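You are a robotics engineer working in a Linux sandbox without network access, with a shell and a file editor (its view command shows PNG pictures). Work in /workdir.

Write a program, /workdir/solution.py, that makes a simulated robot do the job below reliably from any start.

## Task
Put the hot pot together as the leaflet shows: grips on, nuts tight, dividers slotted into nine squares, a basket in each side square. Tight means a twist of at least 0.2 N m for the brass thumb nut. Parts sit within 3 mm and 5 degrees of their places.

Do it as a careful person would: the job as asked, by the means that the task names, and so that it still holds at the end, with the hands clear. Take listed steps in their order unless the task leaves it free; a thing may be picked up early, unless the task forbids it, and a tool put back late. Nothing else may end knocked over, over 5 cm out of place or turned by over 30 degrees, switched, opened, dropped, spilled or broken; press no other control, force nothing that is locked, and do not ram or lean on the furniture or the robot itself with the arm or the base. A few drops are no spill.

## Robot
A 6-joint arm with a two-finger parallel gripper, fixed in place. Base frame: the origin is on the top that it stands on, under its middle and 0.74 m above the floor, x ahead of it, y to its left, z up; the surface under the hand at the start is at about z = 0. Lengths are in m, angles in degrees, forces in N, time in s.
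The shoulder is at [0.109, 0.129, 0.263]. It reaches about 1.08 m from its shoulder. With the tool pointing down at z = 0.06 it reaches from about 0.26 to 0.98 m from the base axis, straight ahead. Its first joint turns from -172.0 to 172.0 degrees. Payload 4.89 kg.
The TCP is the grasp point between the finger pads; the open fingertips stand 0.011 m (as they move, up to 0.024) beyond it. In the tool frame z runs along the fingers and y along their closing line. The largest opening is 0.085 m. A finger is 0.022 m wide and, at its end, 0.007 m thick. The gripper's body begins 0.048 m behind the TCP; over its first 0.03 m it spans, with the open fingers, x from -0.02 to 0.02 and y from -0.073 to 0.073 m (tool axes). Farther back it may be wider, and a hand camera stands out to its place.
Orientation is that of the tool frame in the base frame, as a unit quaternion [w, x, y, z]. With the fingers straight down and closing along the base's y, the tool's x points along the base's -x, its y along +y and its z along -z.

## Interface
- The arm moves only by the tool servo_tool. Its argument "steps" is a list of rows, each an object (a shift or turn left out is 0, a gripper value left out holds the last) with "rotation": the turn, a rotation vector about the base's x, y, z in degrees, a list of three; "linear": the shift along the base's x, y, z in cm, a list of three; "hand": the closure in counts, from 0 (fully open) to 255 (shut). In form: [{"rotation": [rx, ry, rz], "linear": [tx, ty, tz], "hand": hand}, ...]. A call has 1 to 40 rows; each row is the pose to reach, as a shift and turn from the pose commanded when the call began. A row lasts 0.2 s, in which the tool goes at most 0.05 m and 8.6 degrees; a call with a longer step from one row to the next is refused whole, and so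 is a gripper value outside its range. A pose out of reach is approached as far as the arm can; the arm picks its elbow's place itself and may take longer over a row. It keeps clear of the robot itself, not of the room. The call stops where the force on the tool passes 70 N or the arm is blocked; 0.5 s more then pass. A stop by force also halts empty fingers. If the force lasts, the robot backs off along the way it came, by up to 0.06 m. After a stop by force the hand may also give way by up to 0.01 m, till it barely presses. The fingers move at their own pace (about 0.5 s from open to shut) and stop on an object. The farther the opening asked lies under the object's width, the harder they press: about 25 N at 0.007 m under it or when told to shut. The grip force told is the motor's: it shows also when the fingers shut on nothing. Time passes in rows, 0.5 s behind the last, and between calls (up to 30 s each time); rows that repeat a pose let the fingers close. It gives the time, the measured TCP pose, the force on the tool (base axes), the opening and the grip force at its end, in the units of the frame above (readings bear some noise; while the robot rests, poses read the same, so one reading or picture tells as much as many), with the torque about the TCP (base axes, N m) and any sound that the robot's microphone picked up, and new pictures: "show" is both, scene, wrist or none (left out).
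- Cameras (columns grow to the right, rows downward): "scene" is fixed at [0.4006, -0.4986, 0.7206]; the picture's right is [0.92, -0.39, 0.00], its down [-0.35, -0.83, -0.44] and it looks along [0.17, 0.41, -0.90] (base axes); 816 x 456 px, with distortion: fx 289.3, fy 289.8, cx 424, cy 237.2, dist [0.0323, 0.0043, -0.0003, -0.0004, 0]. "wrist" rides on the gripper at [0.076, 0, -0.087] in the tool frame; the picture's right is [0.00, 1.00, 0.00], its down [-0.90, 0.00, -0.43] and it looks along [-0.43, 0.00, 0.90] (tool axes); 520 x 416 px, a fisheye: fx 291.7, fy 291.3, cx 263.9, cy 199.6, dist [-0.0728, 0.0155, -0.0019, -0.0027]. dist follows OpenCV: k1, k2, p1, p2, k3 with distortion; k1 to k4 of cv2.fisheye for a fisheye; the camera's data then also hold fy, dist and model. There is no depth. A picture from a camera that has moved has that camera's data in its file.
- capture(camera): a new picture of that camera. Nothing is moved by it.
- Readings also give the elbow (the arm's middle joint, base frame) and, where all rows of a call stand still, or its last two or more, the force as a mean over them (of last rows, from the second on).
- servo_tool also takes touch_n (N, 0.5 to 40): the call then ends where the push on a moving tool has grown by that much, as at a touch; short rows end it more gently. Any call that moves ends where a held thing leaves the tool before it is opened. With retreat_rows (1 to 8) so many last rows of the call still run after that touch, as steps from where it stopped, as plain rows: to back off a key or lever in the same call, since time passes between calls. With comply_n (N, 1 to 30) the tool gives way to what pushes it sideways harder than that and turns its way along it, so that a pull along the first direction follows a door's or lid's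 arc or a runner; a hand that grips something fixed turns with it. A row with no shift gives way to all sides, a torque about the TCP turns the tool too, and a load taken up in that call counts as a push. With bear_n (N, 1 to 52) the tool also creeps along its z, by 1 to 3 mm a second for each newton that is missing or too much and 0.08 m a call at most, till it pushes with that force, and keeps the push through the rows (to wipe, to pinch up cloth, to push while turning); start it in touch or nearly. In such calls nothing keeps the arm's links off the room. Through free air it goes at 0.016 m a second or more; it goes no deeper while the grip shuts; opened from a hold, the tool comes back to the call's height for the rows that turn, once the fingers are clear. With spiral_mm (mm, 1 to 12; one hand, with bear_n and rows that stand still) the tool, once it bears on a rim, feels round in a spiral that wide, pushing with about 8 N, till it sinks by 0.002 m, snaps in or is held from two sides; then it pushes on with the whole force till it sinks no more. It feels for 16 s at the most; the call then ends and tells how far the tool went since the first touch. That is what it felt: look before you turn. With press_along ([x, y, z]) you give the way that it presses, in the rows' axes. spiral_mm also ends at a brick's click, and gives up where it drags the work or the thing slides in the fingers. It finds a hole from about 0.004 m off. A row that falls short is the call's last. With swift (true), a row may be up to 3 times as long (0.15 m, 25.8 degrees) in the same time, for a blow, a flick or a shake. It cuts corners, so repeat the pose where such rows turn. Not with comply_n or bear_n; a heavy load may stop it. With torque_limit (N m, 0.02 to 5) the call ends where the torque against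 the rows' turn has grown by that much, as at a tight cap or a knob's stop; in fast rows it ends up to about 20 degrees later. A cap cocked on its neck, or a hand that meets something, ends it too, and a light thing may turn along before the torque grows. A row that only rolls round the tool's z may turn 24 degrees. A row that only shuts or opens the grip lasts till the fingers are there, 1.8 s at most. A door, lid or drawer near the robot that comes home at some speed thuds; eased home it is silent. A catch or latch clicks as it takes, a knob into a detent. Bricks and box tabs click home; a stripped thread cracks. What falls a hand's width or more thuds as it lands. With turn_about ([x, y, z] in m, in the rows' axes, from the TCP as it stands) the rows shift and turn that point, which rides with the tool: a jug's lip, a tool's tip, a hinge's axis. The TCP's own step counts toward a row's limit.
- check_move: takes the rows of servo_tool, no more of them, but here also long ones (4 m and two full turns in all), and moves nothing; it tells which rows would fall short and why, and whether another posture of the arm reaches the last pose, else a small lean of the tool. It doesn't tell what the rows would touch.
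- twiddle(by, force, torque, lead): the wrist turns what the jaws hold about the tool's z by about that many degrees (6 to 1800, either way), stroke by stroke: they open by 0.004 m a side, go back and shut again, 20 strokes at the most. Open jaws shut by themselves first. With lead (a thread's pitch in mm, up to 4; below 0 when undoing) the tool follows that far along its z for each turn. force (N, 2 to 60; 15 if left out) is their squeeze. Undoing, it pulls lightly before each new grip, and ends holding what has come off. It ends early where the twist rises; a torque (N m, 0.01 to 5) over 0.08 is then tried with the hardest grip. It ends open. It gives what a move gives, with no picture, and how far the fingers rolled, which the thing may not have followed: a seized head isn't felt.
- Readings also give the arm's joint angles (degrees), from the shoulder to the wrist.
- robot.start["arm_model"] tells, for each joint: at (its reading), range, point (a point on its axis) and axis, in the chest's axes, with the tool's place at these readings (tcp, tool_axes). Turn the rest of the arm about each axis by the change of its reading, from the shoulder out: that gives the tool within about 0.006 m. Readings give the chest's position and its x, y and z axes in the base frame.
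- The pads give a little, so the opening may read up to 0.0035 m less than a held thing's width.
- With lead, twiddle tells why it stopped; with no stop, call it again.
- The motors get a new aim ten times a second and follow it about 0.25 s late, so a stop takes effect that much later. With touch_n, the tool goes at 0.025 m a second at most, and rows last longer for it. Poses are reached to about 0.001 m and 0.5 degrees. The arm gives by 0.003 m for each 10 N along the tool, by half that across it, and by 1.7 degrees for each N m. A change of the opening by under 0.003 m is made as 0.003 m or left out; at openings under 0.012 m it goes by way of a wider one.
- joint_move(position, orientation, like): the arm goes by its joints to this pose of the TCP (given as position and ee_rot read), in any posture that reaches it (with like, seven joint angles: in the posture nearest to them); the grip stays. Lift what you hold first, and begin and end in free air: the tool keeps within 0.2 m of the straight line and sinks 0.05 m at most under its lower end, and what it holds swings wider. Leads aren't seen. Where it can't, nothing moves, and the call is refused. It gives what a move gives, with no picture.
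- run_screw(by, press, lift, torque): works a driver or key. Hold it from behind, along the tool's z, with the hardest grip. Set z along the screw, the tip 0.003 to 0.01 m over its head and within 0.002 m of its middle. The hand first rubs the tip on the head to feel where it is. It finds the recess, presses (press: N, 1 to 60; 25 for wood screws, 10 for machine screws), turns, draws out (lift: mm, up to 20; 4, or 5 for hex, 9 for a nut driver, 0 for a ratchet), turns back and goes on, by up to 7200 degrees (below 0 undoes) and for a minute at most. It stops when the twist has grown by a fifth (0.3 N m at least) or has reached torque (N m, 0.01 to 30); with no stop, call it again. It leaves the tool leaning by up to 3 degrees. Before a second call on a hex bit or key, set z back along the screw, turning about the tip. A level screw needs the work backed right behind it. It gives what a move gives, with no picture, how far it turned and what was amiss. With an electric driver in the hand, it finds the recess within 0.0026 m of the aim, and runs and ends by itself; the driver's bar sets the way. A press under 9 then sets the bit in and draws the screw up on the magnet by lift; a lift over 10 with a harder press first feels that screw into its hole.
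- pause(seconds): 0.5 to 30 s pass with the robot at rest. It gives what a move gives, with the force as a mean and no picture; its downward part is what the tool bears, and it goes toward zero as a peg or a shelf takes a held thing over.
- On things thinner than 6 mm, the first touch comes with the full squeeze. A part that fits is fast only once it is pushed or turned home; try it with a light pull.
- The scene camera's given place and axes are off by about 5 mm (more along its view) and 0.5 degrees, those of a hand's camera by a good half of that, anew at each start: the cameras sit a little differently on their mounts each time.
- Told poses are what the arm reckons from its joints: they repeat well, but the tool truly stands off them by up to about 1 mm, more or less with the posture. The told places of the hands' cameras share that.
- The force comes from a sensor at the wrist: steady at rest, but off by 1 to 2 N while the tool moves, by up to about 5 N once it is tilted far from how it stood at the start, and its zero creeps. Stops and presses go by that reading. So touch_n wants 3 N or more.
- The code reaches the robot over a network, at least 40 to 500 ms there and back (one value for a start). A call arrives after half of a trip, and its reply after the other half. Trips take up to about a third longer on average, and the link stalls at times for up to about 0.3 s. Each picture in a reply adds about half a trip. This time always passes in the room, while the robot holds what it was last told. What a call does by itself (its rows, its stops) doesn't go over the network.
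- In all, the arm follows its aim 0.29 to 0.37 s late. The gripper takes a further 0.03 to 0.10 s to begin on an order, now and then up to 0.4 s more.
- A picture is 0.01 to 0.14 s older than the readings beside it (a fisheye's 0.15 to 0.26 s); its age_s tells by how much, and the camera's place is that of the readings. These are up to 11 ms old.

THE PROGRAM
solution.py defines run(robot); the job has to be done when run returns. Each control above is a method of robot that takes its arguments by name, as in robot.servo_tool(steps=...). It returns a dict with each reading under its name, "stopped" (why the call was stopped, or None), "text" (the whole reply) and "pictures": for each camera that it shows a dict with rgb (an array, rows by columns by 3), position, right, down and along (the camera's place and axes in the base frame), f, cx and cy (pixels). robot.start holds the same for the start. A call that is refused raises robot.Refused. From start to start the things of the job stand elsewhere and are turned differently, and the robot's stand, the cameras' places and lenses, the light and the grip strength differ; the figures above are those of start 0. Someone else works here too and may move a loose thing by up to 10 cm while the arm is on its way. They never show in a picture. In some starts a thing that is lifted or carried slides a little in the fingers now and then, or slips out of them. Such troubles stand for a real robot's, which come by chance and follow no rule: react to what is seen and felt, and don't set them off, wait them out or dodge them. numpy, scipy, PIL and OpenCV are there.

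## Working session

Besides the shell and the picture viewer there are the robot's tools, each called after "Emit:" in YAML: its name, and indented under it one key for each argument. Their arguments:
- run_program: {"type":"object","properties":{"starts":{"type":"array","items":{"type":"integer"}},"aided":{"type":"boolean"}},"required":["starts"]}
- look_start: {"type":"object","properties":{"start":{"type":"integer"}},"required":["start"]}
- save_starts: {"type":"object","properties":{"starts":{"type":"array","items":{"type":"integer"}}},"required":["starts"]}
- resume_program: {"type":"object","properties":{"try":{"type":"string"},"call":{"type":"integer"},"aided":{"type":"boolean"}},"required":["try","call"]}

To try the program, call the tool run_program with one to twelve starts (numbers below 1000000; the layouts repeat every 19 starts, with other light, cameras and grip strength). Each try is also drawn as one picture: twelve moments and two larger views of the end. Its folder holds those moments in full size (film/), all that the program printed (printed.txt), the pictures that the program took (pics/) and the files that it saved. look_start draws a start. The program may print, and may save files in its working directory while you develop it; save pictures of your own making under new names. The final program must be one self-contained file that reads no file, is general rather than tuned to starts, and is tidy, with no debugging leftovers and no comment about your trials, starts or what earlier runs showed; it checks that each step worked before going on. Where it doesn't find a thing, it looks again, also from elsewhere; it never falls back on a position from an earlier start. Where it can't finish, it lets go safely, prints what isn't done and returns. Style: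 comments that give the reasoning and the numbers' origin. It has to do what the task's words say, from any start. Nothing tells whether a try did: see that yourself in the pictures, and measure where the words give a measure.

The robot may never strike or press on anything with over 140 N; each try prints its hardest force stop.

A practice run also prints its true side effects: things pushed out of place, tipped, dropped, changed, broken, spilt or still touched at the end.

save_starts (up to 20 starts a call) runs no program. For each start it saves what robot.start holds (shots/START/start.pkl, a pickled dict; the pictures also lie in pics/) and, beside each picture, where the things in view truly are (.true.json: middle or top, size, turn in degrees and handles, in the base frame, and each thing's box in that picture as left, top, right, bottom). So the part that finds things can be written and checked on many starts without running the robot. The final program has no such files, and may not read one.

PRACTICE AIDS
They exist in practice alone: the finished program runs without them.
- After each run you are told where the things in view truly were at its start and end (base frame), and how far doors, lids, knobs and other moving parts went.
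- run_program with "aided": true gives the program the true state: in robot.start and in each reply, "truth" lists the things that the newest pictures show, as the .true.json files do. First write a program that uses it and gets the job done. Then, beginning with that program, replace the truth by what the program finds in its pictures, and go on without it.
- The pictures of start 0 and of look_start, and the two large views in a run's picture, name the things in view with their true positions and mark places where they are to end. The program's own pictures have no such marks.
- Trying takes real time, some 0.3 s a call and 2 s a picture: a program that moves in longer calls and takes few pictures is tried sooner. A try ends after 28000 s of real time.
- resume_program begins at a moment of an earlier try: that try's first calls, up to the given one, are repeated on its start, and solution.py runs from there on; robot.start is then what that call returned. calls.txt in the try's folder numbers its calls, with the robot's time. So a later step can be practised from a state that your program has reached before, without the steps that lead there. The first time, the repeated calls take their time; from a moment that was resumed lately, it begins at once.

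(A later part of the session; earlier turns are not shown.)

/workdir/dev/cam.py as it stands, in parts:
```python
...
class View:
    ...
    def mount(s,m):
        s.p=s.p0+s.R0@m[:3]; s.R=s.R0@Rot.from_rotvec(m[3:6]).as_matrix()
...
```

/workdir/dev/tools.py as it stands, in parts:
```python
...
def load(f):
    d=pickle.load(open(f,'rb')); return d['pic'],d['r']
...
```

View /workdir/v/a.png

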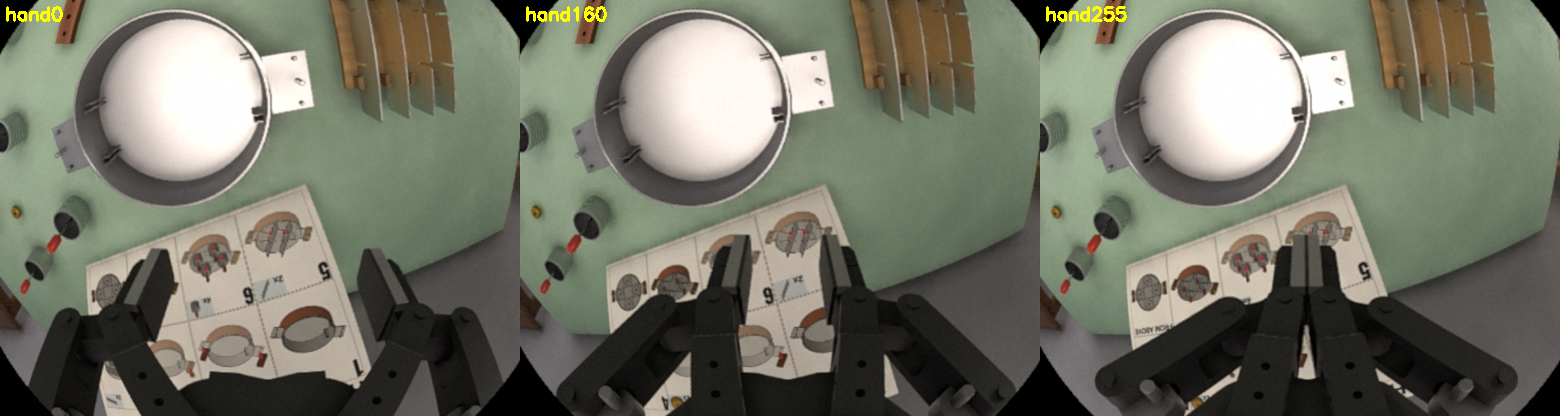

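```bash
cd /workdir; ls -d runs/009_start3/*/; ls runs/009_start3/pics | head -8; ls pics | head; ls runs/009_start3 | grep -v pkl; f=$(ls runs/009_start3/pics/*wrist.json | head -1); cat $f; du -sh runs; df -h /workdir | tail -1
```

```text
runs/009_start3/film/
runs/009_start3/pics/
000_scene.json
000_scene.png
000_wrist.json
000_wrist.png
004_scene.json
004_scene.png
006_scene.json
006_scene.png
calls.txt
film
film.png
pics
printed.txt
solution.py
{"position": [0.1988, -0.5513, 0.3911], "right": [-0.0009, 1.0, -0.0005], "down": [0.902, 0.001, 0.4317], "along": [0.4317, -0.0, -0.902], "f": 291.7, "cx": 263.9, "cy": 199.6, "fy": 291.3, "dist": [-0.0728, 0.0155, -0.0019, -0.0027], "model": "fisheye", "age_s": 0.186}187M	runs
/dev/vda        252G  1.7G   80G   2% /
```

```bash
mkdir -p /workdir/dev/src; cd /workdir/dev/src
cat > 00_head.py <<'E'
"""Puts the nine-square hot pot together in the leaflet's order.

Lengths are in metres, angles in degrees, all in the base frame unless said otherwise.
A tool pose is [x, y, z, yaw, pitch]: the hand camera looks towards the heading `yaw`, the jaws
close across it, and `pitch` leans the fingers from straight down towards that heading.
"""
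import itertools
import math

import cv2
import numpy as np
from scipy import ndimage
from scipy.optimize import least_squares
from scipy.spatial.transform import Rotation

UP = np.array([0.0, 0.0, 1.0])


class Trouble(Exception):
    """A step did not go as it should; the message says what was seen or felt."""


def unit(v):
    return v / np.linalg.norm(v, axis=-1, keepdims=True)


def wrap(angle, period=360.0):
    return (angle + period / 2) % period - period / 2


def heading(yaw):
    a = np.radians(yaw)
    return np.stack([np.cos(a), np.sin(a), np.zeros_like(a)], -1)


def bearing(v):
    return np.degrees(np.arctan2(v[..., 1], v[..., 0]))


def level_axes(yaw):
    return np.stack([heading(yaw), heading(yaw + 90.0), UP], -1)


def tool_axes(yaw, pitch):
    """The tool's x, y and z as columns, for one pose or for many."""
    b = np.radians(pitch)[..., None]
    ahead = heading(yaw)
    return np.stack([-ahead * np.cos(b) - UP * np.sin(b), heading(yaw + 90.0),
                     ahead * np.sin(b) - UP * np.cos(b)], -1)


def make_pose(point, yaw, pitch=0.0):
    return np.array([*point, yaw, pitch], float)


def raised(pose, by):
    return pose + [0.0, 0.0, by, 0.0, 0.0]


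E
cat > 10_camera.py <<'E'
# ---------------------------------------------------------------------------------- pictures

TABLE_RGB = np.array([120.0, 150.0, 120.0])    # every picture is balanced to give the table this


class View:
    """One picture with its camera model, its colours balanced on the green table."""

    def __init__(self, picture, opening=0.085, mount=np.zeros(6)):
        self.told_place = np.array(picture["position"], float)
        axes = np.array([picture["right"], picture["down"], picture["along"]], float).T
        self.told_axes = Rotation.from_matrix(axes).as_matrix()
        self.focal = np.array([picture["f"], picture.get("fy", picture["f"])])
        self.middle = np.array([picture["cx"], picture["cy"]])
        self.lens = np.array(picture.get("dist", np.zeros(4)), float)
        self.fisheye = picture.get("model") == "fisheye"
        self.set_mount(mount)

        rgb = picture["rgb"].astype(np.float32)
        self.burnt = rgb.max(-1) > 250
        r, g, b = np.moveaxis(rgb, -1, 0)
        table = (g - (r + b) / 2 > 0.09 * g) & (g > 1.03 * r) & (g > 50)
        if table.sum() > 500:
            rgb *= (TABLE_RGB / np.median(rgb[table], axis=0)).astype(np.float32)
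        self.rgb = rgb
        self.free = self.unhidden(opening) if self.fisheye else np.ones_like(table)

    def set_mount(self, mount):
        """`mount`: the camera's shift and turn (radians) off its told place, in its own axes."""
        self.place = self.told_place + self.told_axes @ mount[:3]
        self.axes = self.told_axes @ Rotation.from_rotvec(mount[3:]).as_matrix()

    def unhidden(self, opening):
        """Pixels inside the fisheye's circle that the fingers leave free (their outline as it
        shows in the hand camera's pictures, a few pixels wider)."""
        row, col = np.indices(self.rgb.shape[:2])
        side = np.abs(col - self.middle[0])
        beside = side - (44 + 1300 * opening)
        between = (side < 1060 * opening - 8) & (row < 358)
        outside = (beside > 0) & (row < 282 + 0.4 * beside)
        return (np.hypot(side, row - self.middle[1]) < 286) & ((row < 226) | between | outside)

    def project(self, points):
        q = (points - self.place) @ self.axes
        across = np.hypot(q[..., 0], q[..., 1]) + 1e-12
        angle = np.minimum(np.arctan2(across, q[..., 2]), 1.3)    # beyond any picture's corner
        t = angle if self.fisheye else np.tan(angle)
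        terms = self.lens if self.fisheye else self.lens[:2]
        radius = t * np.polyval([*terms[::-1], 1.0], t * t)
        return q[..., :2] * (radius / across)[..., None] * self.focal + self.middle

    def read(self, image, pixels):
        """Values of `image` at these pixels; NaN where the camera sees nothing."""
        image = np.where(self.free, image, np.nan).astype(np.float32)
        return ndimage.map_coordinates(image, [pixels[..., 1], pixels[..., 0]], order=1,
                                       cval=np.nan)


E
cat > 20_world.py <<'E'
# ---------------------------------------------------------------------------------- the room

# The arm's lengths, from the joint places in robot.start["arm_model"].
SHOULDER = np.array([0.06, 0.0, 0.263])        # on the first joint's axis
UPPER_ARM, FOREARM, WRIST_LINK, HAND_LENGTH = 0.425, 0.392, 0.100, 0.242
SIDE_OFFSET = 0.134                            # the hand stands this far left of the arm's plane
STRETCH = (0.160, 0.803)                       # shoulder to wrist, short of the elbow's limits
WRIST_TURN = 168.0                             # the last joint stops at 175


def finger_reach(opening):
    """How far the fingertips stand beyond the TCP: they swing on a 57 mm link, from 11 mm when
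    open to 24 mm when shut."""
    return math.sqrt(0.05715 ** 2 - (opening / 2 - 0.0049) ** 2) - 0.032


def hand_balls(opening):
    """Balls (x, y, z, radius in the tool's axes) that cover the fingers, the body and the camera."""
    tip, half = finger_reach(opening), opening / 2
    finger = [(0.007, half + 0.0035, tip - 0.004, 0.0045), (-0.007, half + 0.0035, tip - 0.004, 0.0045),
              (0.0, half + 0.005, tip - 0.022, 0.012), (0.0, half + 0.015, tip - 0.048, 0.019),
              (0.0, half / 2 + 0.038, tip - 0.072, 0.020), (0.0, 0.053, -0.070, 0.022)]
    body = [(0.0, 0.0, -0.072, 0.025), (0.0, 0.0, -0.115, 0.045), (0.0, 0.0, -0.170, 0.045),
            (0.082, 0.0, -0.090, 0.033), (0.055, 0.0, -0.115, 0.020), (-0.044, 0.0, -0.100, 0.036)]
    return np.array(finger + [(x, -y, z, r) for x, y, z, r in finger] + body)


def posture(poses):
    """For tool poses: how far each lies within reach (below 0: out of it), the first joint's
    angle, and balls that cover the arm's links with the elbow up."""
    axes = tool_axes(poses[:, 3], poses[:, 4])
    hand, ahead = axes[..., 2], -axes[..., 0]
    wrist = poses[:, :3] - HAND_LENGTH * hand
    out = wrist - SHOULDER
    radius = np.maximum(np.hypot(out[:, 0], out[:, 1]), SIDE_OFFSET + 1e-6)
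    swing = bearing(out) - np.degrees(np.arcsin(SIDE_OFFSET / radius))
    forward, left = heading(swing), heading(swing + 90.0)
    link = unit(np.cross(hand, left))
    knuckle = wrist - WRIST_LINK * link
    u, v = ((knuckle - SHOULDER) * forward).sum(1), knuckle[:, 2] - SHOULDER[2]
    stretch = np.hypot(u, v)
    roll = np.degrees(np.arctan2((np.cross(link, ahead) * hand).sum(1), (link * ahead).sum(1)))
    spare = np.min([stretch - STRETCH[0], STRETCH[1] - stretch, u - 0.03,
                    (WRIST_TURN - np.abs(roll)) * 0.002], axis=0)

    cosine = (UPPER_ARM ** 2 + stretch ** 2 - FOREARM ** 2) / (2 * UPPER_ARM * stretch)
    rise = (np.arctan2(v, u) + np.arccos(np.clip(cosine, -1, 1)))[:, None]
    elbow = SHOULDER + UPPER_ARM * (np.cos(rise) * forward + np.sin(rise) * UP)
    forearm_end = knuckle - SIDE_OFFSET * left
    centres = [wrist, knuckle]
    centres += [elbow + t * (forearm_end - elbow) for t in np.linspace(0, 1, 7)]
    centres += [SHOULDER + t * (elbow - SHOULDER) + SIDE_OFFSET * left for t in np.linspace(0.2, 1, 5)]
    return spare, swing, np.stack(centres, 1)


LINK_RADIUS = 0.062                            # the joint housings; the tubes are thinner


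def block(centre, yaw, half_x, half_y, top, rounding=0.0):
    """An upright obstacle: a rectangle grown by `rounding`, from the table up to `top`."""
    return [centre[0], centre[1], yaw, half_x, half_y, top, rounding]


STAND = [block((0.02, -0.04), 0.0, 0.135, 0.17, 0.10)]     # the plate that the robot stands on
COLUMN = [block(SHOULDER, 0.0, 0.0, 0.0, 0.34, 0.085)]     # the robot's own foot


def distance(points, blocks):
    """From each point to the nearest block; below 0 inside one."""
    x, y, yaw, half_x, half_y, top, rounding = np.array(blocks).T
    dx, dy = points[..., :1] - x, points[..., 1:2] - y
    c, s = np.cos(np.radians(yaw)), np.sin(np.radians(yaw))
    u, v = np.abs(dx * c + dy * s) - half_x, np.abs(dy * c - dx * s) - half_y
    flat = np.hypot(np.maximum(u, 0), np.maximum(v, 0)) + np.minimum(np.maximum(u, v), 0) - rounding
    over = points[..., 2:] - top
    return (np.hypot(np.maximum(flat, 0), np.maximum(over, 0))
            + np.minimum(np.maximum(flat, over), 0)).min(-1)


def clearance(poses, balls, blocks):
    """For each pose, the least gap from the hand (with its load) and the arm to the obstacles;
    a pose out of reach gets -1."""
    spare, _, links = posture(poses)
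    axes = tool_axes(poses[:, 3], poses[:, 4])
    centres = poses[:, None, :3] + np.einsum("nij,mj->nmi", axes, balls[:, :3])
    hand = distance(centres, blocks + STAND + COLUMN) - balls[:, 3]
    arm = np.minimum(distance(links, blocks + STAND), links[..., 2]) - LINK_RADIUS
    # The fingertips are meant to come down to the table, the rest of the hand is not.
    table = np.where(balls[:, 2] < -0.015, centres[..., 2] - balls[:, 3], np.inf)
    return np.where(spare < 0, -1.0, np.min([hand.min(1), arm.min(1), table.min(1)], axis=0))


E
cat > 30_arm.py <<'E'
# ---------------------------------------------------------------------------------- moving

# Openings that the jaws reach at these closure counts, as the gripper reads them.
JAW_OPENINGS = [0.0, 0.0099, 0.0211, 0.0320, 0.0419, 0.0640, 0.0851]
JAW_COUNTS = [255, 224, 192, 160, 128, 64, 0]
ROW_SHIFT, ROW_TURN = 0.042, 7.0               # a row may go 0.05 m and 8.6 degrees


def to_polar(pose):
    """[radius, bearing, z, yaw from the arm's plane, pitch] about the first joint. Paths that
    are straight in these terms neither cut through the base nor wind the wrist past its stop."""
    out = pose[:3] - SHOULDER
    swing = posture(pose[None])[1][0]
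    yaw = swing + wrap(pose[3] - swing)
    return np.array([math.hypot(out[0], out[1]), bearing(out), pose[2], yaw - bearing(out), pose[4]])


def from_polar(polar):
    flat = SHOULDER + polar[:, :1] * heading(polar[:, 1])
    return np.column_stack([flat[:, :2], polar[:, 2], polar[:, 3] + polar[:, 1], polar[:, 4]])


def in_rows(dense):
    """Picks rows from a densely sampled path, starting and ending gently."""
    step = np.diff(dense, axis=0)
    cost = np.maximum(np.linalg.norm(step[:, :3], axis=1) / ROW_SHIFT,
                      np.linalg.norm(step[:, 3:], axis=1) / ROW_TURN)
    along = np.concatenate([[0.0], np.cumsum(cost + 1e-9)])
    count = math.ceil(along[-1]) + 2
    pace = np.minimum(1.0, 0.4 * np.minimum(np.arange(count) + 1, count - np.arange(count)))
    at = np.cumsum(pace) / pace.sum() * along[-1]
    return np.column_stack([np.interp(at, along, column) for column in dense.T])


def polar_path(corners):
    legs = [from_polar(np.linspace(a, b, 30)) for a, b in zip(corners, corners[1:])]
    return in_rows(np.vstack(legs))


def route(start, goal, balls, blocks):
    """The lowest path from one pose to another that stays 15 mm off everything (or as far off
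    as its ends are), or None. Where no plain arc does, the hand turns at mid reach."""
    ends = clearance(np.array([start, goal]), balls, blocks)
    if ends[1] < 0:
        return None
    margin = min(0.015, ends.min() - 0.002)
    a, b = to_polar(start), to_polar(goal)
    for middle, height in itertools.product((None, 0.5, 0.38), (0.0, 0.15, 0.2, 0.25, 0.32, 0.4)):
        over_a, over_b = a.copy(), b.copy()
        over_a[2], over_b[2] = max(a[2], height), max(b[2], height)
        corners = [a, over_a, over_b, b]
        if middle:
            level = max(over_a[2], over_b[2], 0.25)
            corners[2:2] = [np.array([middle, c[1], level, c[3], c[4]]) for c in (a, b)]
        rows = polar_path(corners)
        gaps = clearance(np.vstack([rows, (rows[1:] + rows[:-1]) / 2]), balls, blocks)
        if gaps.min() >= max(margin, -0.02):
            return rows
    return None


class Arm:
    """The robot's controls in terms of absolute poses."""

    def __init__(self, robot):
        self.robot = robot
        self.mount = np.zeros(6)
        self.take(robot.start)

    def take(self, reading):
        """Keeps a reading. Rows count from the last commanded pose, which is taken to be the
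        measured one; so each move also works off the small error that the last one left."""
        self.reading = reading
        w, x, y, z = reading["ee_rot"]
        self.point = np.array(reading["position"], float)
        self.axes = Rotation.from_quat([x, y, z, w]).as_matrix()
        self.opening = reading["opening"]
        return reading

    @property
    def pose(self):
        yaw = bearing(self.axes[:, 1]) - 90.0
        pitch = math.degrees(math.atan2(self.axes[:, 2] @ heading(yaw), -self.axes[2, 2]))
        return make_pose(self.point, yaw, pitch)

    def rows_to(self, poses):
        turns = Rotation.from_matrix(tool_axes(poses[:, 3], poses[:, 4]) @ self.axes.T)
        return [{"linear": ((pose[:3] - self.point) * 100).tolist(), "rotation": turn.tolist()}
                for pose, turn in zip(poses, turns.as_rotvec(degrees=True))]

    def follow(self, poses, **options):
        """Runs through the poses and comes to rest. Only a touch that was asked for may stop it."""
        for part in np.array_split(poses, math.ceil(len(poses) / 22)):    # under half a turn each
            rows = self.rows_to(part)
            reading = self.take(self.robot.servo_tool(steps=rows + rows[-1:], **options))
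            if reading["stopped"] and "touch_n" in options and "force" in reading["stopped"]:
                return True
            if reading["stopped"] or "out of reach" in reading["text"]:
                raise Trouble(f"a move ended early: {reading['stopped'] or 'out of reach'}")
        return False

    def straight(self, goal, **options):
        """A straight move; tells whether a touch ended it."""
        start = self.pose
        goal = np.array([*goal[:3], start[3] + wrap(goal[3] - start[3]), goal[4]])
        return self.follow(in_rows(np.linspace(start, goal, 2)), **options)

    def jaws(self, opening):
        count = float(np.interp(opening, JAW_OPENINGS, JAW_COUNTS))
        self.take(self.robot.servo_tool(steps=[{"hand": count}] * 3))
        return self.opening

    def look(self):
        """A picture from the hand, after a rest longer than the picture's age."""
        reading = self.take(self.robot.servo_tool(steps=[{}] * 2, show="wrist"))
        return View(reading["pictures"]["wrist"], self.opening, self.mount)


E
cat > t1.py <<'E'
def table_bearing(views):
    angle, radius = np.meshgrid(np.arange(-130.0, 131.0, 2.0), np.arange(0.3, 0.9, 0.02))
    points = SHOULDER * [1, 1, 0] + radius[..., None] * heading(angle)
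    green = np.zeros(angle.shape, bool)
    for v in views:
        r, g, b = np.moveaxis(v.rgb, -1, 0)
        green |= v.read(np.minimum(g - r, g - b) / (g + 20), v.project(points)) > 0.09
    return np.median(angle[green])


def run(robot):
    arm = Arm(robot)
    mid = table_bearing([View(p) for p in robot.start["pictures"].values()])
    print('bearing', mid)
    arm.straight(raised(arm.pose, 0.08))
    for d in (-30, 0, 30):
        goal = make_pose(SHOULDER * [1, 1, 0] + 0.36 * heading(mid + d) + 0.45 * UP, mid + d, 10)
        arm.follow(route(arm.pose, goal, hand_balls(0.085), []))
        print(arm.pose - goal, arm.reading['joint angles'], posture(arm.pose[None])[1], arm.reading['elbow'], posture(arm.pose[None])[2][0,2])
        arm.look()
        print(arm.pose - goal)
    robot.capture(camera='scene')
E
cd /workdir; cat dev/src/[0-3]0_*.py dev/src/t1.py > solution.py; python3 - <<'E'
import pickle,json,numpy as np
exec(open('/workdir/solution.py').read())
for k in range(19):
    st=pickle.load(open(f'/workdir/shots/{k}/start.pkl','rb'))
    m=table_bearing([View(p) for p in st['pictures'].values()])
    class Rb: start=st
    a=Arm(Rb)
    goal = make_pose(SHOULDER * [1, 1, 0] + 0.36 * heading(m-30) + 0.45 * UP, m-30, 10)
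    r=route(raised(a.pose,.08),goal,hand_balls(.085),[])
    print(k,m,None if r is None else len(r),posture(a.pose[None])[1],st['joint angles'][0],np.round(posture(a.pose[None])[2][0,2]-st['elbow'],3))
E
```

```text
0 -32.0 12 [-21.05632664] -21.0 [-0.002 -0.007 -0.   ]
1 -62.0 16 [-53.20850666] -53.2 [-0.005 -0.004 -0.   ]
2 -10.0 9 [-22.74279514] -22.7 [-0.003 -0.007 -0.   ]
3 -50.0 14 [-81.76893693] -81.8 [-0.007 -0.002 -0.001]
4 -72.0 17 [-95.74349747] -95.8 [-0.007  0.001  0.   ]
5 -26.0 11 [-66.90227981] -66.9 [-0.006 -0.003 -0.   ]
6 -68.0 17 [-117.35438137] -117.3 [-0.006  0.003  0.   ]
7 58.0 17 [84.5842686] 84.6 [ 0.007 -0.001  0.   ]
8 -16.0 9 [-55.34210087] -55.3 [-0.006 -0.004  0.   ]
9 -34.0 12 [-78.20533048] -78.2 [-0.007 -0.001 -0.   ]
10 -18.0 10 [-70.58212322] -70.6 [-0.006 -0.002 -0.   ]
11 -16.0 9 [-83.78551949] -83.8 [-0.007 -0.001 -0.   ]
12 -66.0 16 [-112.12834358] -112.1 [-0.007  0.003  0.   ]
13 -62.0 16 [-114.8018638] -114.8 [-0.007  0.003  0.   ]
14 2.0 10 [-6.90977158] -6.9 [-0.002 -0.007  0.   ]
15 -70.0 17 [-115.2165301] -115.2 [-0.006  0.003 -0.   ]
16 62.0 17 [84.84538811] 84.9 [ 0.007 -0.001 -0.   ]
17 -72.0 17 [-109.86411592] -109.8 [-0.006  0.002  0.   ]
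18 -76.0 18 [-110.00599639] -110.0 [-0.007  0.002  0.   ]
```

Emit:
run_program:
  starts: [19,20,21,22,23,24,25,26,27,28]

```text
start 19: the program ran to its end; ended at 13 s after 8 calls; force stops 0; side effects: none; picture: runs/010_start19/film.png
truly, at the start (base frame, m): hot pot middle [0.58, -0.306, 0.042], turned -180.0 degrees; divider middle [0.917, -0.213, 0.039], turned -102.0 degrees; divider middle [0.878, -0.205, 0.039], turned -102.0 degrees; divider middle [0.839, -0.196, 0.039], turned -102.0 degrees; divider middle [0.8, -0.187, 0.039], turned -102.0 degrees; dipping basket middle [0.574, -0.111, 0.055], turned 140.0 degrees; dipping basket middle [0.094, -0.444, 0.055], turned -120.0 degrees; dipping basket middle [0.324, -0.289, 0.055], turned -45.0 degrees; dipping basket middle [0.225, -0.304, 0.055], turned 6.0 degrees; wooden grip middle [0.234, -0.521, 0.007], turned 116.0 degrees; wooden grip middle [0.415, -0.047, 0.007], turned 61.0 degrees; brass thumb nut middle [0.365, -0.425, 0.007], turned -165.0 degrees; brass thumb nut middle [0.283, -0.404, 0.007], turned -81.0 degrees; leaflet middle [0.567, -0.599, 0.133], turned -175.0 degrees
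truly, at the end (base frame, m): hot pot middle [0.58, -0.306, 0.042], turned -180.0 degrees; divider middle [0.917, -0.213, 0.039], turned -102.0 degrees; divider middle [0.878, -0.205, 0.039], turned -102.0 degrees; divider middle [0.839, -0.196, 0.039], turned -102.0 degrees; divider middle [0.8, -0.187, 0.039], turned -102.0 degrees; dipping basket middle [0.574, -0.111, 0.055], turned 140.0 degrees; dipping basket middle [0.094, -0.444, 0.055], turned -120.0 degrees; dipping basket middle [0.324, -0.289, 0.055], turned -45.0 degrees; dipping basket middle [0.225, -0.304, 0.055], turned 6.0 degrees; wooden grip middle [0.234, -0.521, 0.007], turned 116.0 degrees; wooden grip middle [0.415, -0.047, 0.007], turned 61.0 degrees; brass thumb nut middle [0.365, -0.425, 0.007], turned -165.0 degrees; brass thumb nut middle [0.283, -0.404, 0.007], turned -81.0 degrees
bearing -46.0
[ 5.08117584e-04  6.46145936e-06  2.00000000e-04 -6.11335277e-02
 -1.11480843e-01] [-100.7, -28.1, 0.0, 113.0, 94.0, 85.9, -24.3] [-100.7784123] [0.1039, 0.1951, 0.6379] [0.09743847 0.19666189 0.6378966 ]
[ 5.08117584e-04 -9.35385406e-05  2.00000000e-04 -1.39325269e-01
 -3.32828472e-02]
[-4.77013365e-04 -3.76718781e-05 -3.00000000e-04  1.82684458e-01
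  1.79544968e-01] [-71.3, -28.4, 0.0, 113.3, 94.1, 85.5, -25.1] [-71.10356895] [0.0018, 0.1939, 0.6372] [-0.00540166  0.19106145  0.63695608]
[-5.77013365e-04 -1.37671878e-04 -2.00000000e-04  3.01234015e-01
  2.44470057e-01]
[ 0.00044579  0.00052945  0.         -0.18145243 -0.1146694 ] [-40.6, -28.1, 0.0, 113.0, 94.0, 86.1, -24.2] [-40.72313067] [-0.087, 0.1349, 0.638] [-0.09158963  0.13049416  0.63798915]
[ 0.00044579  0.00032945  0.         -0.17165895 -0.13080671]

start 20: the program crashed; ended at 5 s after 2 calls; force stops 0; side effects: none; picture: runs/010_start20/film.png
truly, at the start (base frame, m): 
truly, at the end (base frame, m): 
bearing -74.0
Traceback (most recent call last):
  File "solution.py", line 345, in run
    arm.follow(route(arm.pose, goal, hand_balls(0.085), []))
    ~~~~~~~~~~^^^^^^^^^^^^^^^^^^^^^^^^^^^^^^^^^^^^^^^^^^^^^^
  File "solution.py", line 308, in follow
    raise Trouble(f"a move ended early: {reading['stopped'] or 'out of reach'}")
<run_path>.Trouble: a move ended early: out of reach

start 21: the program ran to its end; ended at 14 s after 8 calls; force stops 0; side effects: none; picture: runs/010_start21/film.png
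truly, at the start (base frame, m): hot pot middle [0.506, -0.242, 0.042], turned 139.0 degrees; divider middle [0.414, 0.172, 0.039], turned 9.0 degrees; divider middle [0.42, 0.133, 0.039], turned 9.0 degrees; divider middle [0.426, 0.093, 0.039], turned 9.0 degrees; divider middle [0.433, 0.054, 0.039], turned 9.0 degrees; dipping basket middle [0.929, -0.562, 0.055], turned 63.0 degrees; dipping basket middle [0.742, -0.217, 0.055], turned 68.0 degrees; dipping basket middle [1.034, -0.294, 0.055], turned 139.0 degrees; dipping basket middle [0.709, -0.469, 0.055], turned -65.0 degrees; wooden grip middle [0.924, -0.305, 0.007], turned -98.0 degrees; wooden grip middle [0.709, -0.337, 0.007], turned 121.0 degrees; brass thumb nut middle [0.799, -0.409, 0.007], turned -180.0 degrees; brass thumb nut middle [0.819, -0.478, 0.007], turned 134.0 degrees; divider rack middle [0.423, 0.113, 0.014], turned -81.0 degrees
truly, at the end (base frame, m): hot pot middle [0.506, -0.242, 0.042], turned 139.0 degrees; divider middle [0.414, 0.172, 0.039], turned 9.0 degrees; divider middle [0.42, 0.133, 0.039], turned 9.0 degrees; divider middle [0.426, 0.093, 0.039], turned 9.0 degrees; divider middle [0.433, 0.054, 0.039], turned 9.0 degrees; dipping basket middle [0.929, -0.562, 0.055], turned 63.0 degrees; dipping basket middle [0.742, -0.217, 0.055], turned 68.0 degrees; dipping basket middle [1.034, -0.294, 0.055], turned 139.0 degrees; dipping basket middle [0.709, -0.469, 0.055], turned -65.0 degrees; wooden grip middle [0.924, -0.305, 0.007], turned -98.0 degrees; wooden grip middle [0.709, -0.337, 0.007], turned 121.0 degrees; brass thumb nut middle [0.799, -0.409, 0.007], turned -180.0 degrees; brass thumb nut middle [0.819, -0.478, 0.007], turned 134.0 degrees; divider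 rack middle [0.423, 0.113, 0.014], turned -81.0 degrees
bearing -6.0
[ 0.00035388  0.00040269  0.0004     -0.13841428  0.12340765] [-60.9, -28.3, 0.0, 113.1, 94.0, 85.8, -24.4] [-60.84784036] [-0.0318, 0.1791, 0.6371] [-0.03804209  0.17577013  0.63732287]
[ 0.00035388  0.00030269  0.0004     -0.13841428  0.12340765]
[-0.00022788  0.00023025  0.          0.12666331  0.11129586] [-30.9, -28.3, 0.0, 113.2, 94.0, 85.8, -24.7] [-30.96368437] [-0.109, 0.109, 0.6371] [-0.11284183  0.1037048   0.63716042]
[-1.27882333e-04  3.02467764e-05 -1.00000000e-04  1.26663305e-01
  1.11295858e-01]
[-7.63647513e-05  7.48084927e-05 -6.00000000e-04 -2.47075218e-01
 -2.55588233e-01] [-0.8, -28.0, 0.0, 113.0, 93.8, 86.0, -24.2] [-0.78881484] [-0.1401, 0.0101, 0.6379] [-0.13978039  0.00275063  0.63810696]
[ 2.36352487e-05 -2.51915073e-05 -6.00000000e-04  2.23459036e-01
 -2.53993317e-01]

start 22: the program crashed; ended at 4 s after 2 calls; force stops 0; side effects: none; picture: runs/010_start22/film.png
truly, at the start (base frame, m): hot pot middle [0.303, -0.489, 0.042], turned -93.0 degrees; divider middle [0.279, -0.131, 0.039], turned -3.0 degrees; divider middle [0.277, -0.171, 0.039], turned -3.0 degrees; divider middle [0.275, -0.211, 0.039], turned -3.0 degrees; divider middle [0.273, -0.251, 0.039], turned -3.0 degrees; dipping basket middle [0.47, -0.878, 0.055], turned -160.0 degrees; dipping basket middle [0.059, -0.72, 0.055], turned 114.0 degrees; dipping basket middle [0.402, -0.712, 0.055], turned 48.0 degrees; dipping basket middle [0.224, -0.769, 0.055], turned 94.0 degrees; wooden grip middle [0.12, -0.596, 0.007], turned 59.0 degrees; wooden grip middle [0.338, -0.981, 0.007], turned -143.0 degrees; brass thumb nut middle [0.178, -0.879, 0.007], turned 33.0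 degrees; brass thumb nut middle [0.358, -0.872, 0.007], turned 176.0 degrees; divider rack middle [0.276, -0.191, 0.014], turned -93.0 degrees
truly, at the end (base frame, m): hot pot middle [0.303, -0.489, 0.042], turned -93.0 degrees; divider middle [0.279, -0.131, 0.039], turned -3.0 degrees; divider middle [0.277, -0.171, 0.039], turned -3.0 degrees; divider middle [0.275, -0.211, 0.039], turned -3.0 degrees; divider middle [0.273, -0.251, 0.039], turned -3.0 degrees; dipping basket middle [0.47, -0.878, 0.055], turned -160.0 degrees; dipping basket middle [0.059, -0.72, 0.055], turned 114.0 degrees; dipping basket middle [0.402, -0.712, 0.055], turned 48.0 degrees; dipping basket middle [0.224, -0.769, 0.055], turned 94.0 degrees; wooden grip middle [0.12, -0.596, 0.007], turned 59.0 degrees; wooden grip middle [0.338, -0.981, 0.007], turned -143.0 degrees; brass thumb nut middle [0.178, -0.879, 0.007], turned 33.0 degrees; brass thumb nut middle [0.358, -0.872, 0.007], turned 176.0 degrees
bearing -62.0
Traceback (most recent call last):
  File "solution.py", line 345, in run
    arm.follow(route(arm.pose, goal, hand_balls(0.085), []))
    ~~~~~~~~~~^^^^^^^^^^^^^^^^^^^^^^^^^^^^^^^^^^^^^^^^^^^^^^
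  File "solution.py", line 308, in follow
    raise Trouble(f"a move ended early: {reading['stopped'] or 'out of reach'}")
<run_path>.Trouble: a move ended early: out of reach

start 23: the program ran to its end; ended at 15 s after 8 calls; force stops 0; side effects: none; picture: runs/010_start23/film.png
truly, at the start (base frame, m): 
truly, at the end (base frame, m): 
bearing -48.0
[-3.48208694e-04  3.31362642e-05 -1.00000000e-04  1.40897890e-01
  3.40770034e-02] [-103.0, -28.2, 0.0, 113.1, 93.9, 85.8, -24.8] [-103.02338841] [0.1119, 0.194, 0.6371] [0.10531474 0.19591478 0.63741818]
[-3.48208694e-04 -6.68637358e-05 -1.00000000e-04  2.29747478e-01
  4.03666027e-02]
[ 1.29817108e-05 -6.78628281e-05 -6.00000000e-04 -3.55427392e-01
  1.10227030e-01] [-72.8, -28.3, 0.0, 113.2, 94.2, 85.9, -24.0] [-72.91620075] [0.007, 0.1939, 0.6371] [0.00086966 0.19239972 0.63731397]
[-8.70182892e-05 -1.67862828e-04 -6.00000000e-04 -5.06352162e-01
  1.15432181e-01]
[ 3.19654134e-04  3.46117975e-04  1.00000000e-04 -9.52537879e-04
 -3.93996633e-02] [-43.1, -28.2, 0.0, 113.1, 93.9, 85.5, -24.7] [-42.81652824] [-0.0819, 0.142, 0.6379] [-0.08702307  0.13622365  0.63776971]
[3.19654134e-04 1.46117975e-04 1.00000000e-04 1.23442436e-01
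 5.74725060e-02]

start 24: the program ran to its end; ended at 13 s after 8 calls; force stops 0; side effects: none; picture: runs/010_start24/film.png
truly, at the start (base frame, m): hot pot middle [0.541, -0.202, 0.042], turned 27.0 degrees; divider middle [0.344, 0.094, 0.039], turned 50.0 degrees; divider middle [0.374, 0.068, 0.039], turned 50.0 degrees; divider middle [0.404, 0.042, 0.039], turned 50.0 degrees; divider middle [0.435, 0.016, 0.039], turned 50.0 degrees; dipping basket middle [0.643, -0.389, 0.055], turned 133.0 degrees; dipping basket middle [0.871, -0.219, 0.055], turned -169.0 degrees; dipping basket middle [0.549, -0.556, 0.055], turned 23.0 degrees; dipping basket middle [0.671, -0.493, 0.055], turned -6.0 degrees; wooden grip middle [0.893, -0.333, 0.007], turned -90.0 degrees; wooden grip middle [0.773, -0.312, 0.007], turned 123.0 degrees; brass thumb nut middle [0.791, -0.522, 0.007], turned -145.0 degrees; brass thumb nut middle [0.692, -0.338, 0.007], turned 13.0 degrees; divider rack middle [0.389, 0.055, 0.014], turned -40.0 degrees
truly, at the end (base frame, m): hot pot middle [0.541, -0.202, 0.042], turned 27.0 degrees; divider middle [0.344, 0.094, 0.039], turned 50.0 degrees; divider middle [0.374, 0.068, 0.039], turned 50.0 degrees; divider middle [0.404, 0.042, 0.039], turned 50.0 degrees; divider middle [0.435, 0.016, 0.039], turned 50.0 degrees; dipping basket middle [0.643, -0.389, 0.055], turned 133.0 degrees; dipping basket middle [0.871, -0.219, 0.055], turned -169.0 degrees; dipping basket middle [0.549, -0.556, 0.055], turned 23.0 degrees; dipping basket middle [0.671, -0.493, 0.055], turned -6.0 degrees; wooden grip middle [0.893, -0.333, 0.007], turned -90.0 degrees; wooden grip middle [0.773, -0.312, 0.007],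 turned 123.0 degrees; brass thumb nut middle [0.791, -0.522, 0.007], turned -145.0 degrees; brass thumb nut middle [0.692, -0.338, 0.007], turned 13.0 degrees; divider rack middle [0.389, 0.055, 0.014], turned -40.0 degrees
bearing -26.0
[ 3.90554751e-04 -4.64738802e-05  3.00000000e-04  9.06271142e-02
  8.64715265e-03] [-80.9, -28.1, 0.0, 113.0, 93.9, 85.8, -24.6] [-80.86374608] [0.0352, 0.199, 0.6379] [0.02815442 0.19801622 0.63770046]
[ 2.90554751e-04 -4.64738802e-05  3.00000000e-04  9.06271142e-02
  8.64715265e-03]
[-4.65856668e-04 -8.63871559e-05 -5.00000000e-04  3.71425606e-03
 -6.97576009e-02] [-50.8, -28.2, 0.0, 113.1, 94.0, 86.0, -24.6] [-50.9827601] [-0.061, 0.16, 0.638] [-0.06651545  0.15613748  0.63748622]
[-0.00056586 -0.00018639 -0.0005      0.01339113 -0.0954757 ]
[ 0.00017694  0.00018767 -0.0002     -0.06941061 -0.12186667] [-20.9, -28.0, 0.0, 112.9, 93.8, 85.7, -24.5] [-20.8252085] [-0.1239, 0.078, 0.638] [-0.12703365  0.0711416   0.63794304]
[ 2.76941906e-04 -1.23305479e-05 -1.00000000e-04 -1.83479602e-01
 -1.21765630e-01]

start 25: the program crashed; ended at 4 s after 2 calls; force stops 0; side effects: none; picture: runs/010_start25/film.png
truly, at the start (base frame, m): hot pot middle [0.319, -0.536, 0.042], turned -78.0 degrees; divider middle [0.298, -0.18, 0.039], turned 19.0 degrees; divider middle [0.311, -0.218, 0.039], turned 19.0 degrees; divider middle [0.325, -0.256, 0.039], turned 19.0 degrees; divider middle [0.338, -0.294, 0.039], turned 19.0 degrees; dipping basket middle [0.091, -0.549, 0.055], turned -34.0 degrees; dipping basket middle [0.329, -0.817, 0.055], turned -67.0 degrees; dipping basket middle [0.28, -0.935, 0.055], turned -144.0 degrees; dipping basket middle [0.4, -0.945, 0.055], turned 0.0 degrees; wooden grip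 middle [0.106, -0.729, 0.007], turned 89.0 degrees; wooden grip middle [0.474, -0.826, 0.007], turned 64.0 degrees; brass thumb nut middle [0.207, -0.965, 0.007], turned -5.0 degrees; brass thumb nut middle [0.037, -0.797, 0.007], turned 76.0 degrees
truly, at the end (base frame, m): hot pot middle [0.319, -0.536, 0.042], turned -78.0 degrees; divider middle [0.298, -0.18, 0.039], turned 19.0 degrees; divider middle [0.311, -0.218, 0.039], turned 19.0 degrees; divider middle [0.325, -0.256, 0.039], turned 19.0 degrees; divider middle [0.338, -0.294, 0.039], turned 19.0 degrees; dipping basket middle [0.091, -0.549, 0.055], turned -34.0 degrees; dipping basket middle [0.329, -0.817, 0.055], turned -67.0 degrees; dipping basket middle [0.28, -0.935, 0.055], turned -144.0 degrees; dipping basket middle [0.4, -0.945, 0.055], turned 0.0 degrees; wooden grip middle [0.106, -0.729, 0.007], turned 89.0 degrees; wooden grip middle [0.474, -0.826, 0.007], turned 64.0 degrees; brass thumb nut middle [0.207, -0.965, 0.007], turned -5.0 degrees; brass thumb nut middle [0.037, -0.797, 0.007], turned 76.0 degrees
bearing -78.0
Traceback (most recent call last):
  File "solution.py", line 345, in run
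    arm.follow(route(arm.pose, goal, hand_balls(0.085), []))
    ~~~~~~~~~~^^^^^^^^^^^^^^^^^^^^^^^^^^^^^^^^^^^^^^^^^^^^^^
  File "solution.py", line 308, in follow
    raise Trouble(f"a move ended early: {reading['stopped'] or 'out of reach'}")
<run_path>.Trouble: a move ended early: out of reach

start 26: the program crashed; ended at 7 s after 4 calls; force stops 0; side effects: none; picture: runs/010_start26/film.png
truly, at the start (base frame, m): hot pot middle [0.269, 0.568, 0.042], turned 19.0 degrees; divider middle [0.337, 0.203, 0.039], turned -156.0 degrees; divider middle [0.321, 0.239, 0.039], turned -156.0 degrees; divider middle [0.304, 0.276, 0.039], turned -156.0 degrees; divider middle [0.288, 0.312, 0.039], turned -156.0 degrees; dipping basket middle [0.195, 0.868, 0.055], turned -129.0 degrees; dipping basket middle [0.314, 0.803, 0.055], turned 118.0 degrees; dipping basket middle [0.214, 0.774, 0.055], turned 93.0 degrees; dipping basket middle [0.297, 0.95, 0.055], turned 38.0 degrees; wooden grip middle [0.032, 0.87, 0.007], turned -113.0 degrees; wooden grip middle [0.056, 0.982, 0.007], turned 168.0 degrees; brass thumb nut middle [-0.057, 0.834, 0.007], turned 29.0 degrees; brass thumb nut middle [0.114, 0.803, 0.007], turned -71.0 degrees; divider rack middle [0.313, 0.257, 0.014], turned 114.0 degrees
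truly, at the end (base frame, m): hot pot middle [0.269, 0.568, 0.042], turned 19.0 degrees; divider middle [0.337, 0.203, 0.039], turned -156.0 degrees; divider middle [0.321, 0.239, 0.039], turned -156.0 degrees; divider middle [0.304, 0.276, 0.039], turned -156.0 degrees; divider middle [0.288, 0.312, 0.039], turned -156.0 degrees; dipping basket middle [0.195, 0.868, 0.055], turned -129.0 degrees; dipping basket middle [0.314, 0.803, 0.055], turned 118.0 degrees; dipping basket middle [0.214, 0.774, 0.055], turned 93.0 degrees; dipping basket middle [0.297, 0.95, 0.055], turned 38.0 degrees; wooden grip middle [0.032, 0.87, 0.007], turned -113.0 degrees; wooden grip middle [0.056, 0.982, 0.007], turned 168.0 degrees; brass thumb nut middle [-0.057, 0.834, 0.007], turned 29.0 degrees; brass thumb nut middle [0.114, 0.803, 0.007], turned -71.0 degrees; divider rack middle [0.313, 0.257, 0.014], turned 114.0 degrees
bearing 56.0
[-1.65856668e-04 -1.36128441e-05  1.00000000e-04 -5.79407413e-03
  4.14258114e-02] [0.9, -28.3, 0.0, 113.1, 94.0, 85.6, -24.7] [1.06034998] [-0.1421, 0.004, 0.6369] [-0.14111872 -0.00372245  0.6373827 ]
[-6.58566677e-05  8.63871559e-05  0.00000000e+00 -1.19116659e-01
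  1.54741773e-01]
Traceback (most recent call last):
  File "solution.py", line 345, in run
    arm.follow(route(arm.pose, goal, hand_balls(0.085), []))
    ~~~~~~~~~~^^^^^^^^^^^^^^^^^^^^^^^^^^^^^^^^^^^^^^^^^^^^^^
  File "solution.py", line 308, in follow
    raise Trouble(f"a move ended early: {reading['stopped'] or 'out of reach'}")
<run_path>.Trouble: a move ended early: stopped in row 6: the arm was blocked; the commanded pose is now the measured one

start 27: the program ran to its end; ended at 13 s after 8 calls; force stops 0; side effects: none; picture: runs/010_start27/film.png
truly, at the start (base frame, m): hot pot middle [0.515, -0.179, 0.042], turned 40.0 degrees; divider middle [0.358, 0.134, 0.039], turned 52.0 degrees; divider middle [0.389, 0.109, 0.039], turned 52.0 degrees; divider middle [0.421, 0.085, 0.039], turned 52.0 degrees; divider middle [0.452, 0.06, 0.039], turned 52.0 degrees; dipping basket middle [0.715, -0.346, 0.055], turned -134.0 degrees; dipping basket middle [0.803, -0.453, 0.055], turned -124.0 degrees; dipping basket middle [0.575, -0.417, 0.055], turned -144.0 degrees; dipping basket middle [0.915, -0.454, 0.055], turned 145.0 degrees; wooden grip middle [0.747, -0.244, 0.007], turned -55.0 degrees; wooden grip middle [0.863, -0.352, 0.007], turned 44.0 degrees; brass thumb nut middle [0.902, -0.294, 0.007], turned -161.0 degrees; brass thumb nut middle [0.802, -0.168, 0.007], turned -60.0 degrees
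truly, at the end (base frame, m): hot pot middle [0.515, -0.179, 0.042], turned 40.0 degrees; divider middle [0.358, 0.134, 0.039], turned 52.0 degrees; divider middle [0.389, 0.109, 0.039], turned 52.0 degrees; divider middle [0.421, 0.085, 0.039], turned 52.0 degrees; divider middle [0.452, 0.06, 0.039], turned 52.0 degrees; dipping basket middle [0.715, -0.346, 0.055], turned -134.0 degrees; dipping basket middle [0.803, -0.453, 0.055], turned -124.0 degrees; dipping basket middle [0.575, -0.417, 0.055], turned -144.0 degrees; dipping basket middle [0.915, -0.454, 0.055], turned 145.0 degrees; wooden grip middle [0.747, -0.244, 0.007], turned -55.0 degrees; wooden grip middle [0.863, -0.352, 0.007], turned 44.0 degrees; brass thumb nut middle [0.902, -0.294, 0.007], turned -161.0 degrees; brass thumb nut middle [0.802, -0.168, 0.007], turned -60.0 degrees; divider rack middle [0.405, 0.097, 0.014], turned -38.0 degrees
bearing -16.0
[-0.00047701 -0.00023767  0.0008      0.16559371  0.01380957] [-71.0, -28.2, 0.0, 113.0, 93.9, 85.8, -24.9] [-71.05564411] [0.001, 0.1921, 0.6378] [-0.00524809  0.19009374  0.63747571]
[-0.00047701 -0.00043767  0.0008      0.16559371  0.01380957]
[ 0.00024579  0.00042945 -0.0002     -0.01346524 -0.18696748] [-40.9, -28.0, 0.0, 112.9, 93.7, 85.7, -24.5] [-40.76099144] [-0.0861, 0.1359, 0.638] [-0.09141185  0.13051542  0.63805357]
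[ 3.45789462e-04  2.29448094e-04 -1.00000000e-04 -3.81011826e-03
 -2.02743604e-01]
[ 1.93538541e-04  1.08117584e-04 -2.00000000e-04 -7.73094651e-02
  1.31322968e-01] [-10.7, -28.2, 0.0, 113.2, 94.2, 86.1, -24.4] [-10.93089171] [-0.1359, 0.0439, 0.637] [-0.13752901  0.03814855  0.63736877]
[ 1.93538541e-04  8.11758412e-06 -2.00000000e-04 -7.73094651e-02
  1.31322968e-01]

start 28: the program ran to its end; ended at 15 s after 8 calls; force stops 0; side effects: none; picture: runs/010_start28/film.png
truly, at the start (base frame, m): hot pot middle [0.532, -0.15, 0.042], turned -40.0 degrees; divider middle [0.316, 0.155, 0.039], turned 43.0 degrees; divider middle [0.344, 0.126, 0.039], turned 43.0 degrees; divider middle [0.371, 0.097, 0.039], turned 43.0 degrees; divider middle [0.399, 0.068, 0.039], turned 43.0 degrees; dipping basket middle [0.74, -0.397, 0.055], turned -170.0 degrees; dipping basket middle [0.671, -0.476, 0.055], turned -138.0 degrees; dipping basket middle [0.974, -0.349, 0.055], turned 170.0 degrees; dipping basket middle [0.816, -0.457, 0.055], turned 142.0 degrees; wooden grip middle [0.408, -0.305, 0.007], turned -92.0 degrees; wooden grip middle [0.651, -0.333, 0.007], turned 131.0 degrees; brass thumb nut middle [0.752, -0.231, 0.007], turned 129.0 degrees; brass thumb nut middle [0.938, -0.476, 0.007], turned -110.0 degrees; divider rack middle [0.357, 0.112, 0.014], turned -47.0 degrees; leaflet middle [0.744, 0.002, 0.133], turned -46.0 degrees
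truly, at the end (base frame, m): hot pot middle [0.532, -0.15, 0.042], turned -40.0 degrees; divider middle [0.316, 0.155, 0.039], turned 43.0 degrees; divider middle [0.344, 0.126, 0.039], turned 43.0 degrees; divider middle [0.371, 0.097, 0.039], turned 43.0 degrees; divider middle [0.399, 0.068, 0.039], turned 43.0 degrees; dipping basket middle [0.74, -0.397, 0.055], turned -170.0 degrees; dipping basket middle [0.671, -0.476, 0.055], turned -138.0 degrees; dipping basket middle [0.974, -0.349, 0.055], turned 170.0 degrees; dipping basket middle [0.816, -0.457, 0.055], turned 142.0 degrees; wooden grip middle [0.408, -0.305, 0.007], turned -92.0 degrees; wooden grip middle [0.651, -0.333, 0.007], turned 131.0 degrees; brass thumb nut middle [0.752, -0.231, 0.007], turned 129.0 degrees; brass thumb nut middle [0.938, -0.476, 0.007], turned -110.0 degrees; divider rack middle [0.357, 0.112, 0.014], turned -47.0 degrees
bearing 0.0
[ 4.30854638e-04  1.00000000e-04  2.00000000e-04 -1.33687126e-01
 -1.47897024e-01] [-54.7, -28.0, 0.0, 112.9, 93.8, 86.0, -24.4] [-54.77391541] [-0.0501, 0.167, 0.6379] [-0.05525598  0.16322795  0.63809691]
[ 5.30854638e-04  2.00000000e-04  2.00000000e-04 -1.45676475e-01
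 -2.28448376e-01]
[-0.0002      0.         -0.0002     -0.09423375 -0.01594902] [-25.1, -28.3, 0.0, 113.1, 93.8, 85.6, -24.7] [-24.92263977] [-0.1189, 0.0918, 0.6369] [-0.12226114  0.08469035  0.63747753]
[-0.0002     -0.0001     -0.0002     -0.09423375 -0.01594902]
[-4.69145362e-04  2.77555756e-17 -3.00000000e-04  1.18725170e-01
  4.29843474e-02] [5.2, -28.3, 0.0, 113.2, 94.1, 86.0, -24.7] [5.05359229] [-0.141, -0.011, 0.6369] [-0.14067641 -0.01774607  0.63721792]
[-0.00036915 -0.0002     -0.0003      0.11872517  0.04298435]
```

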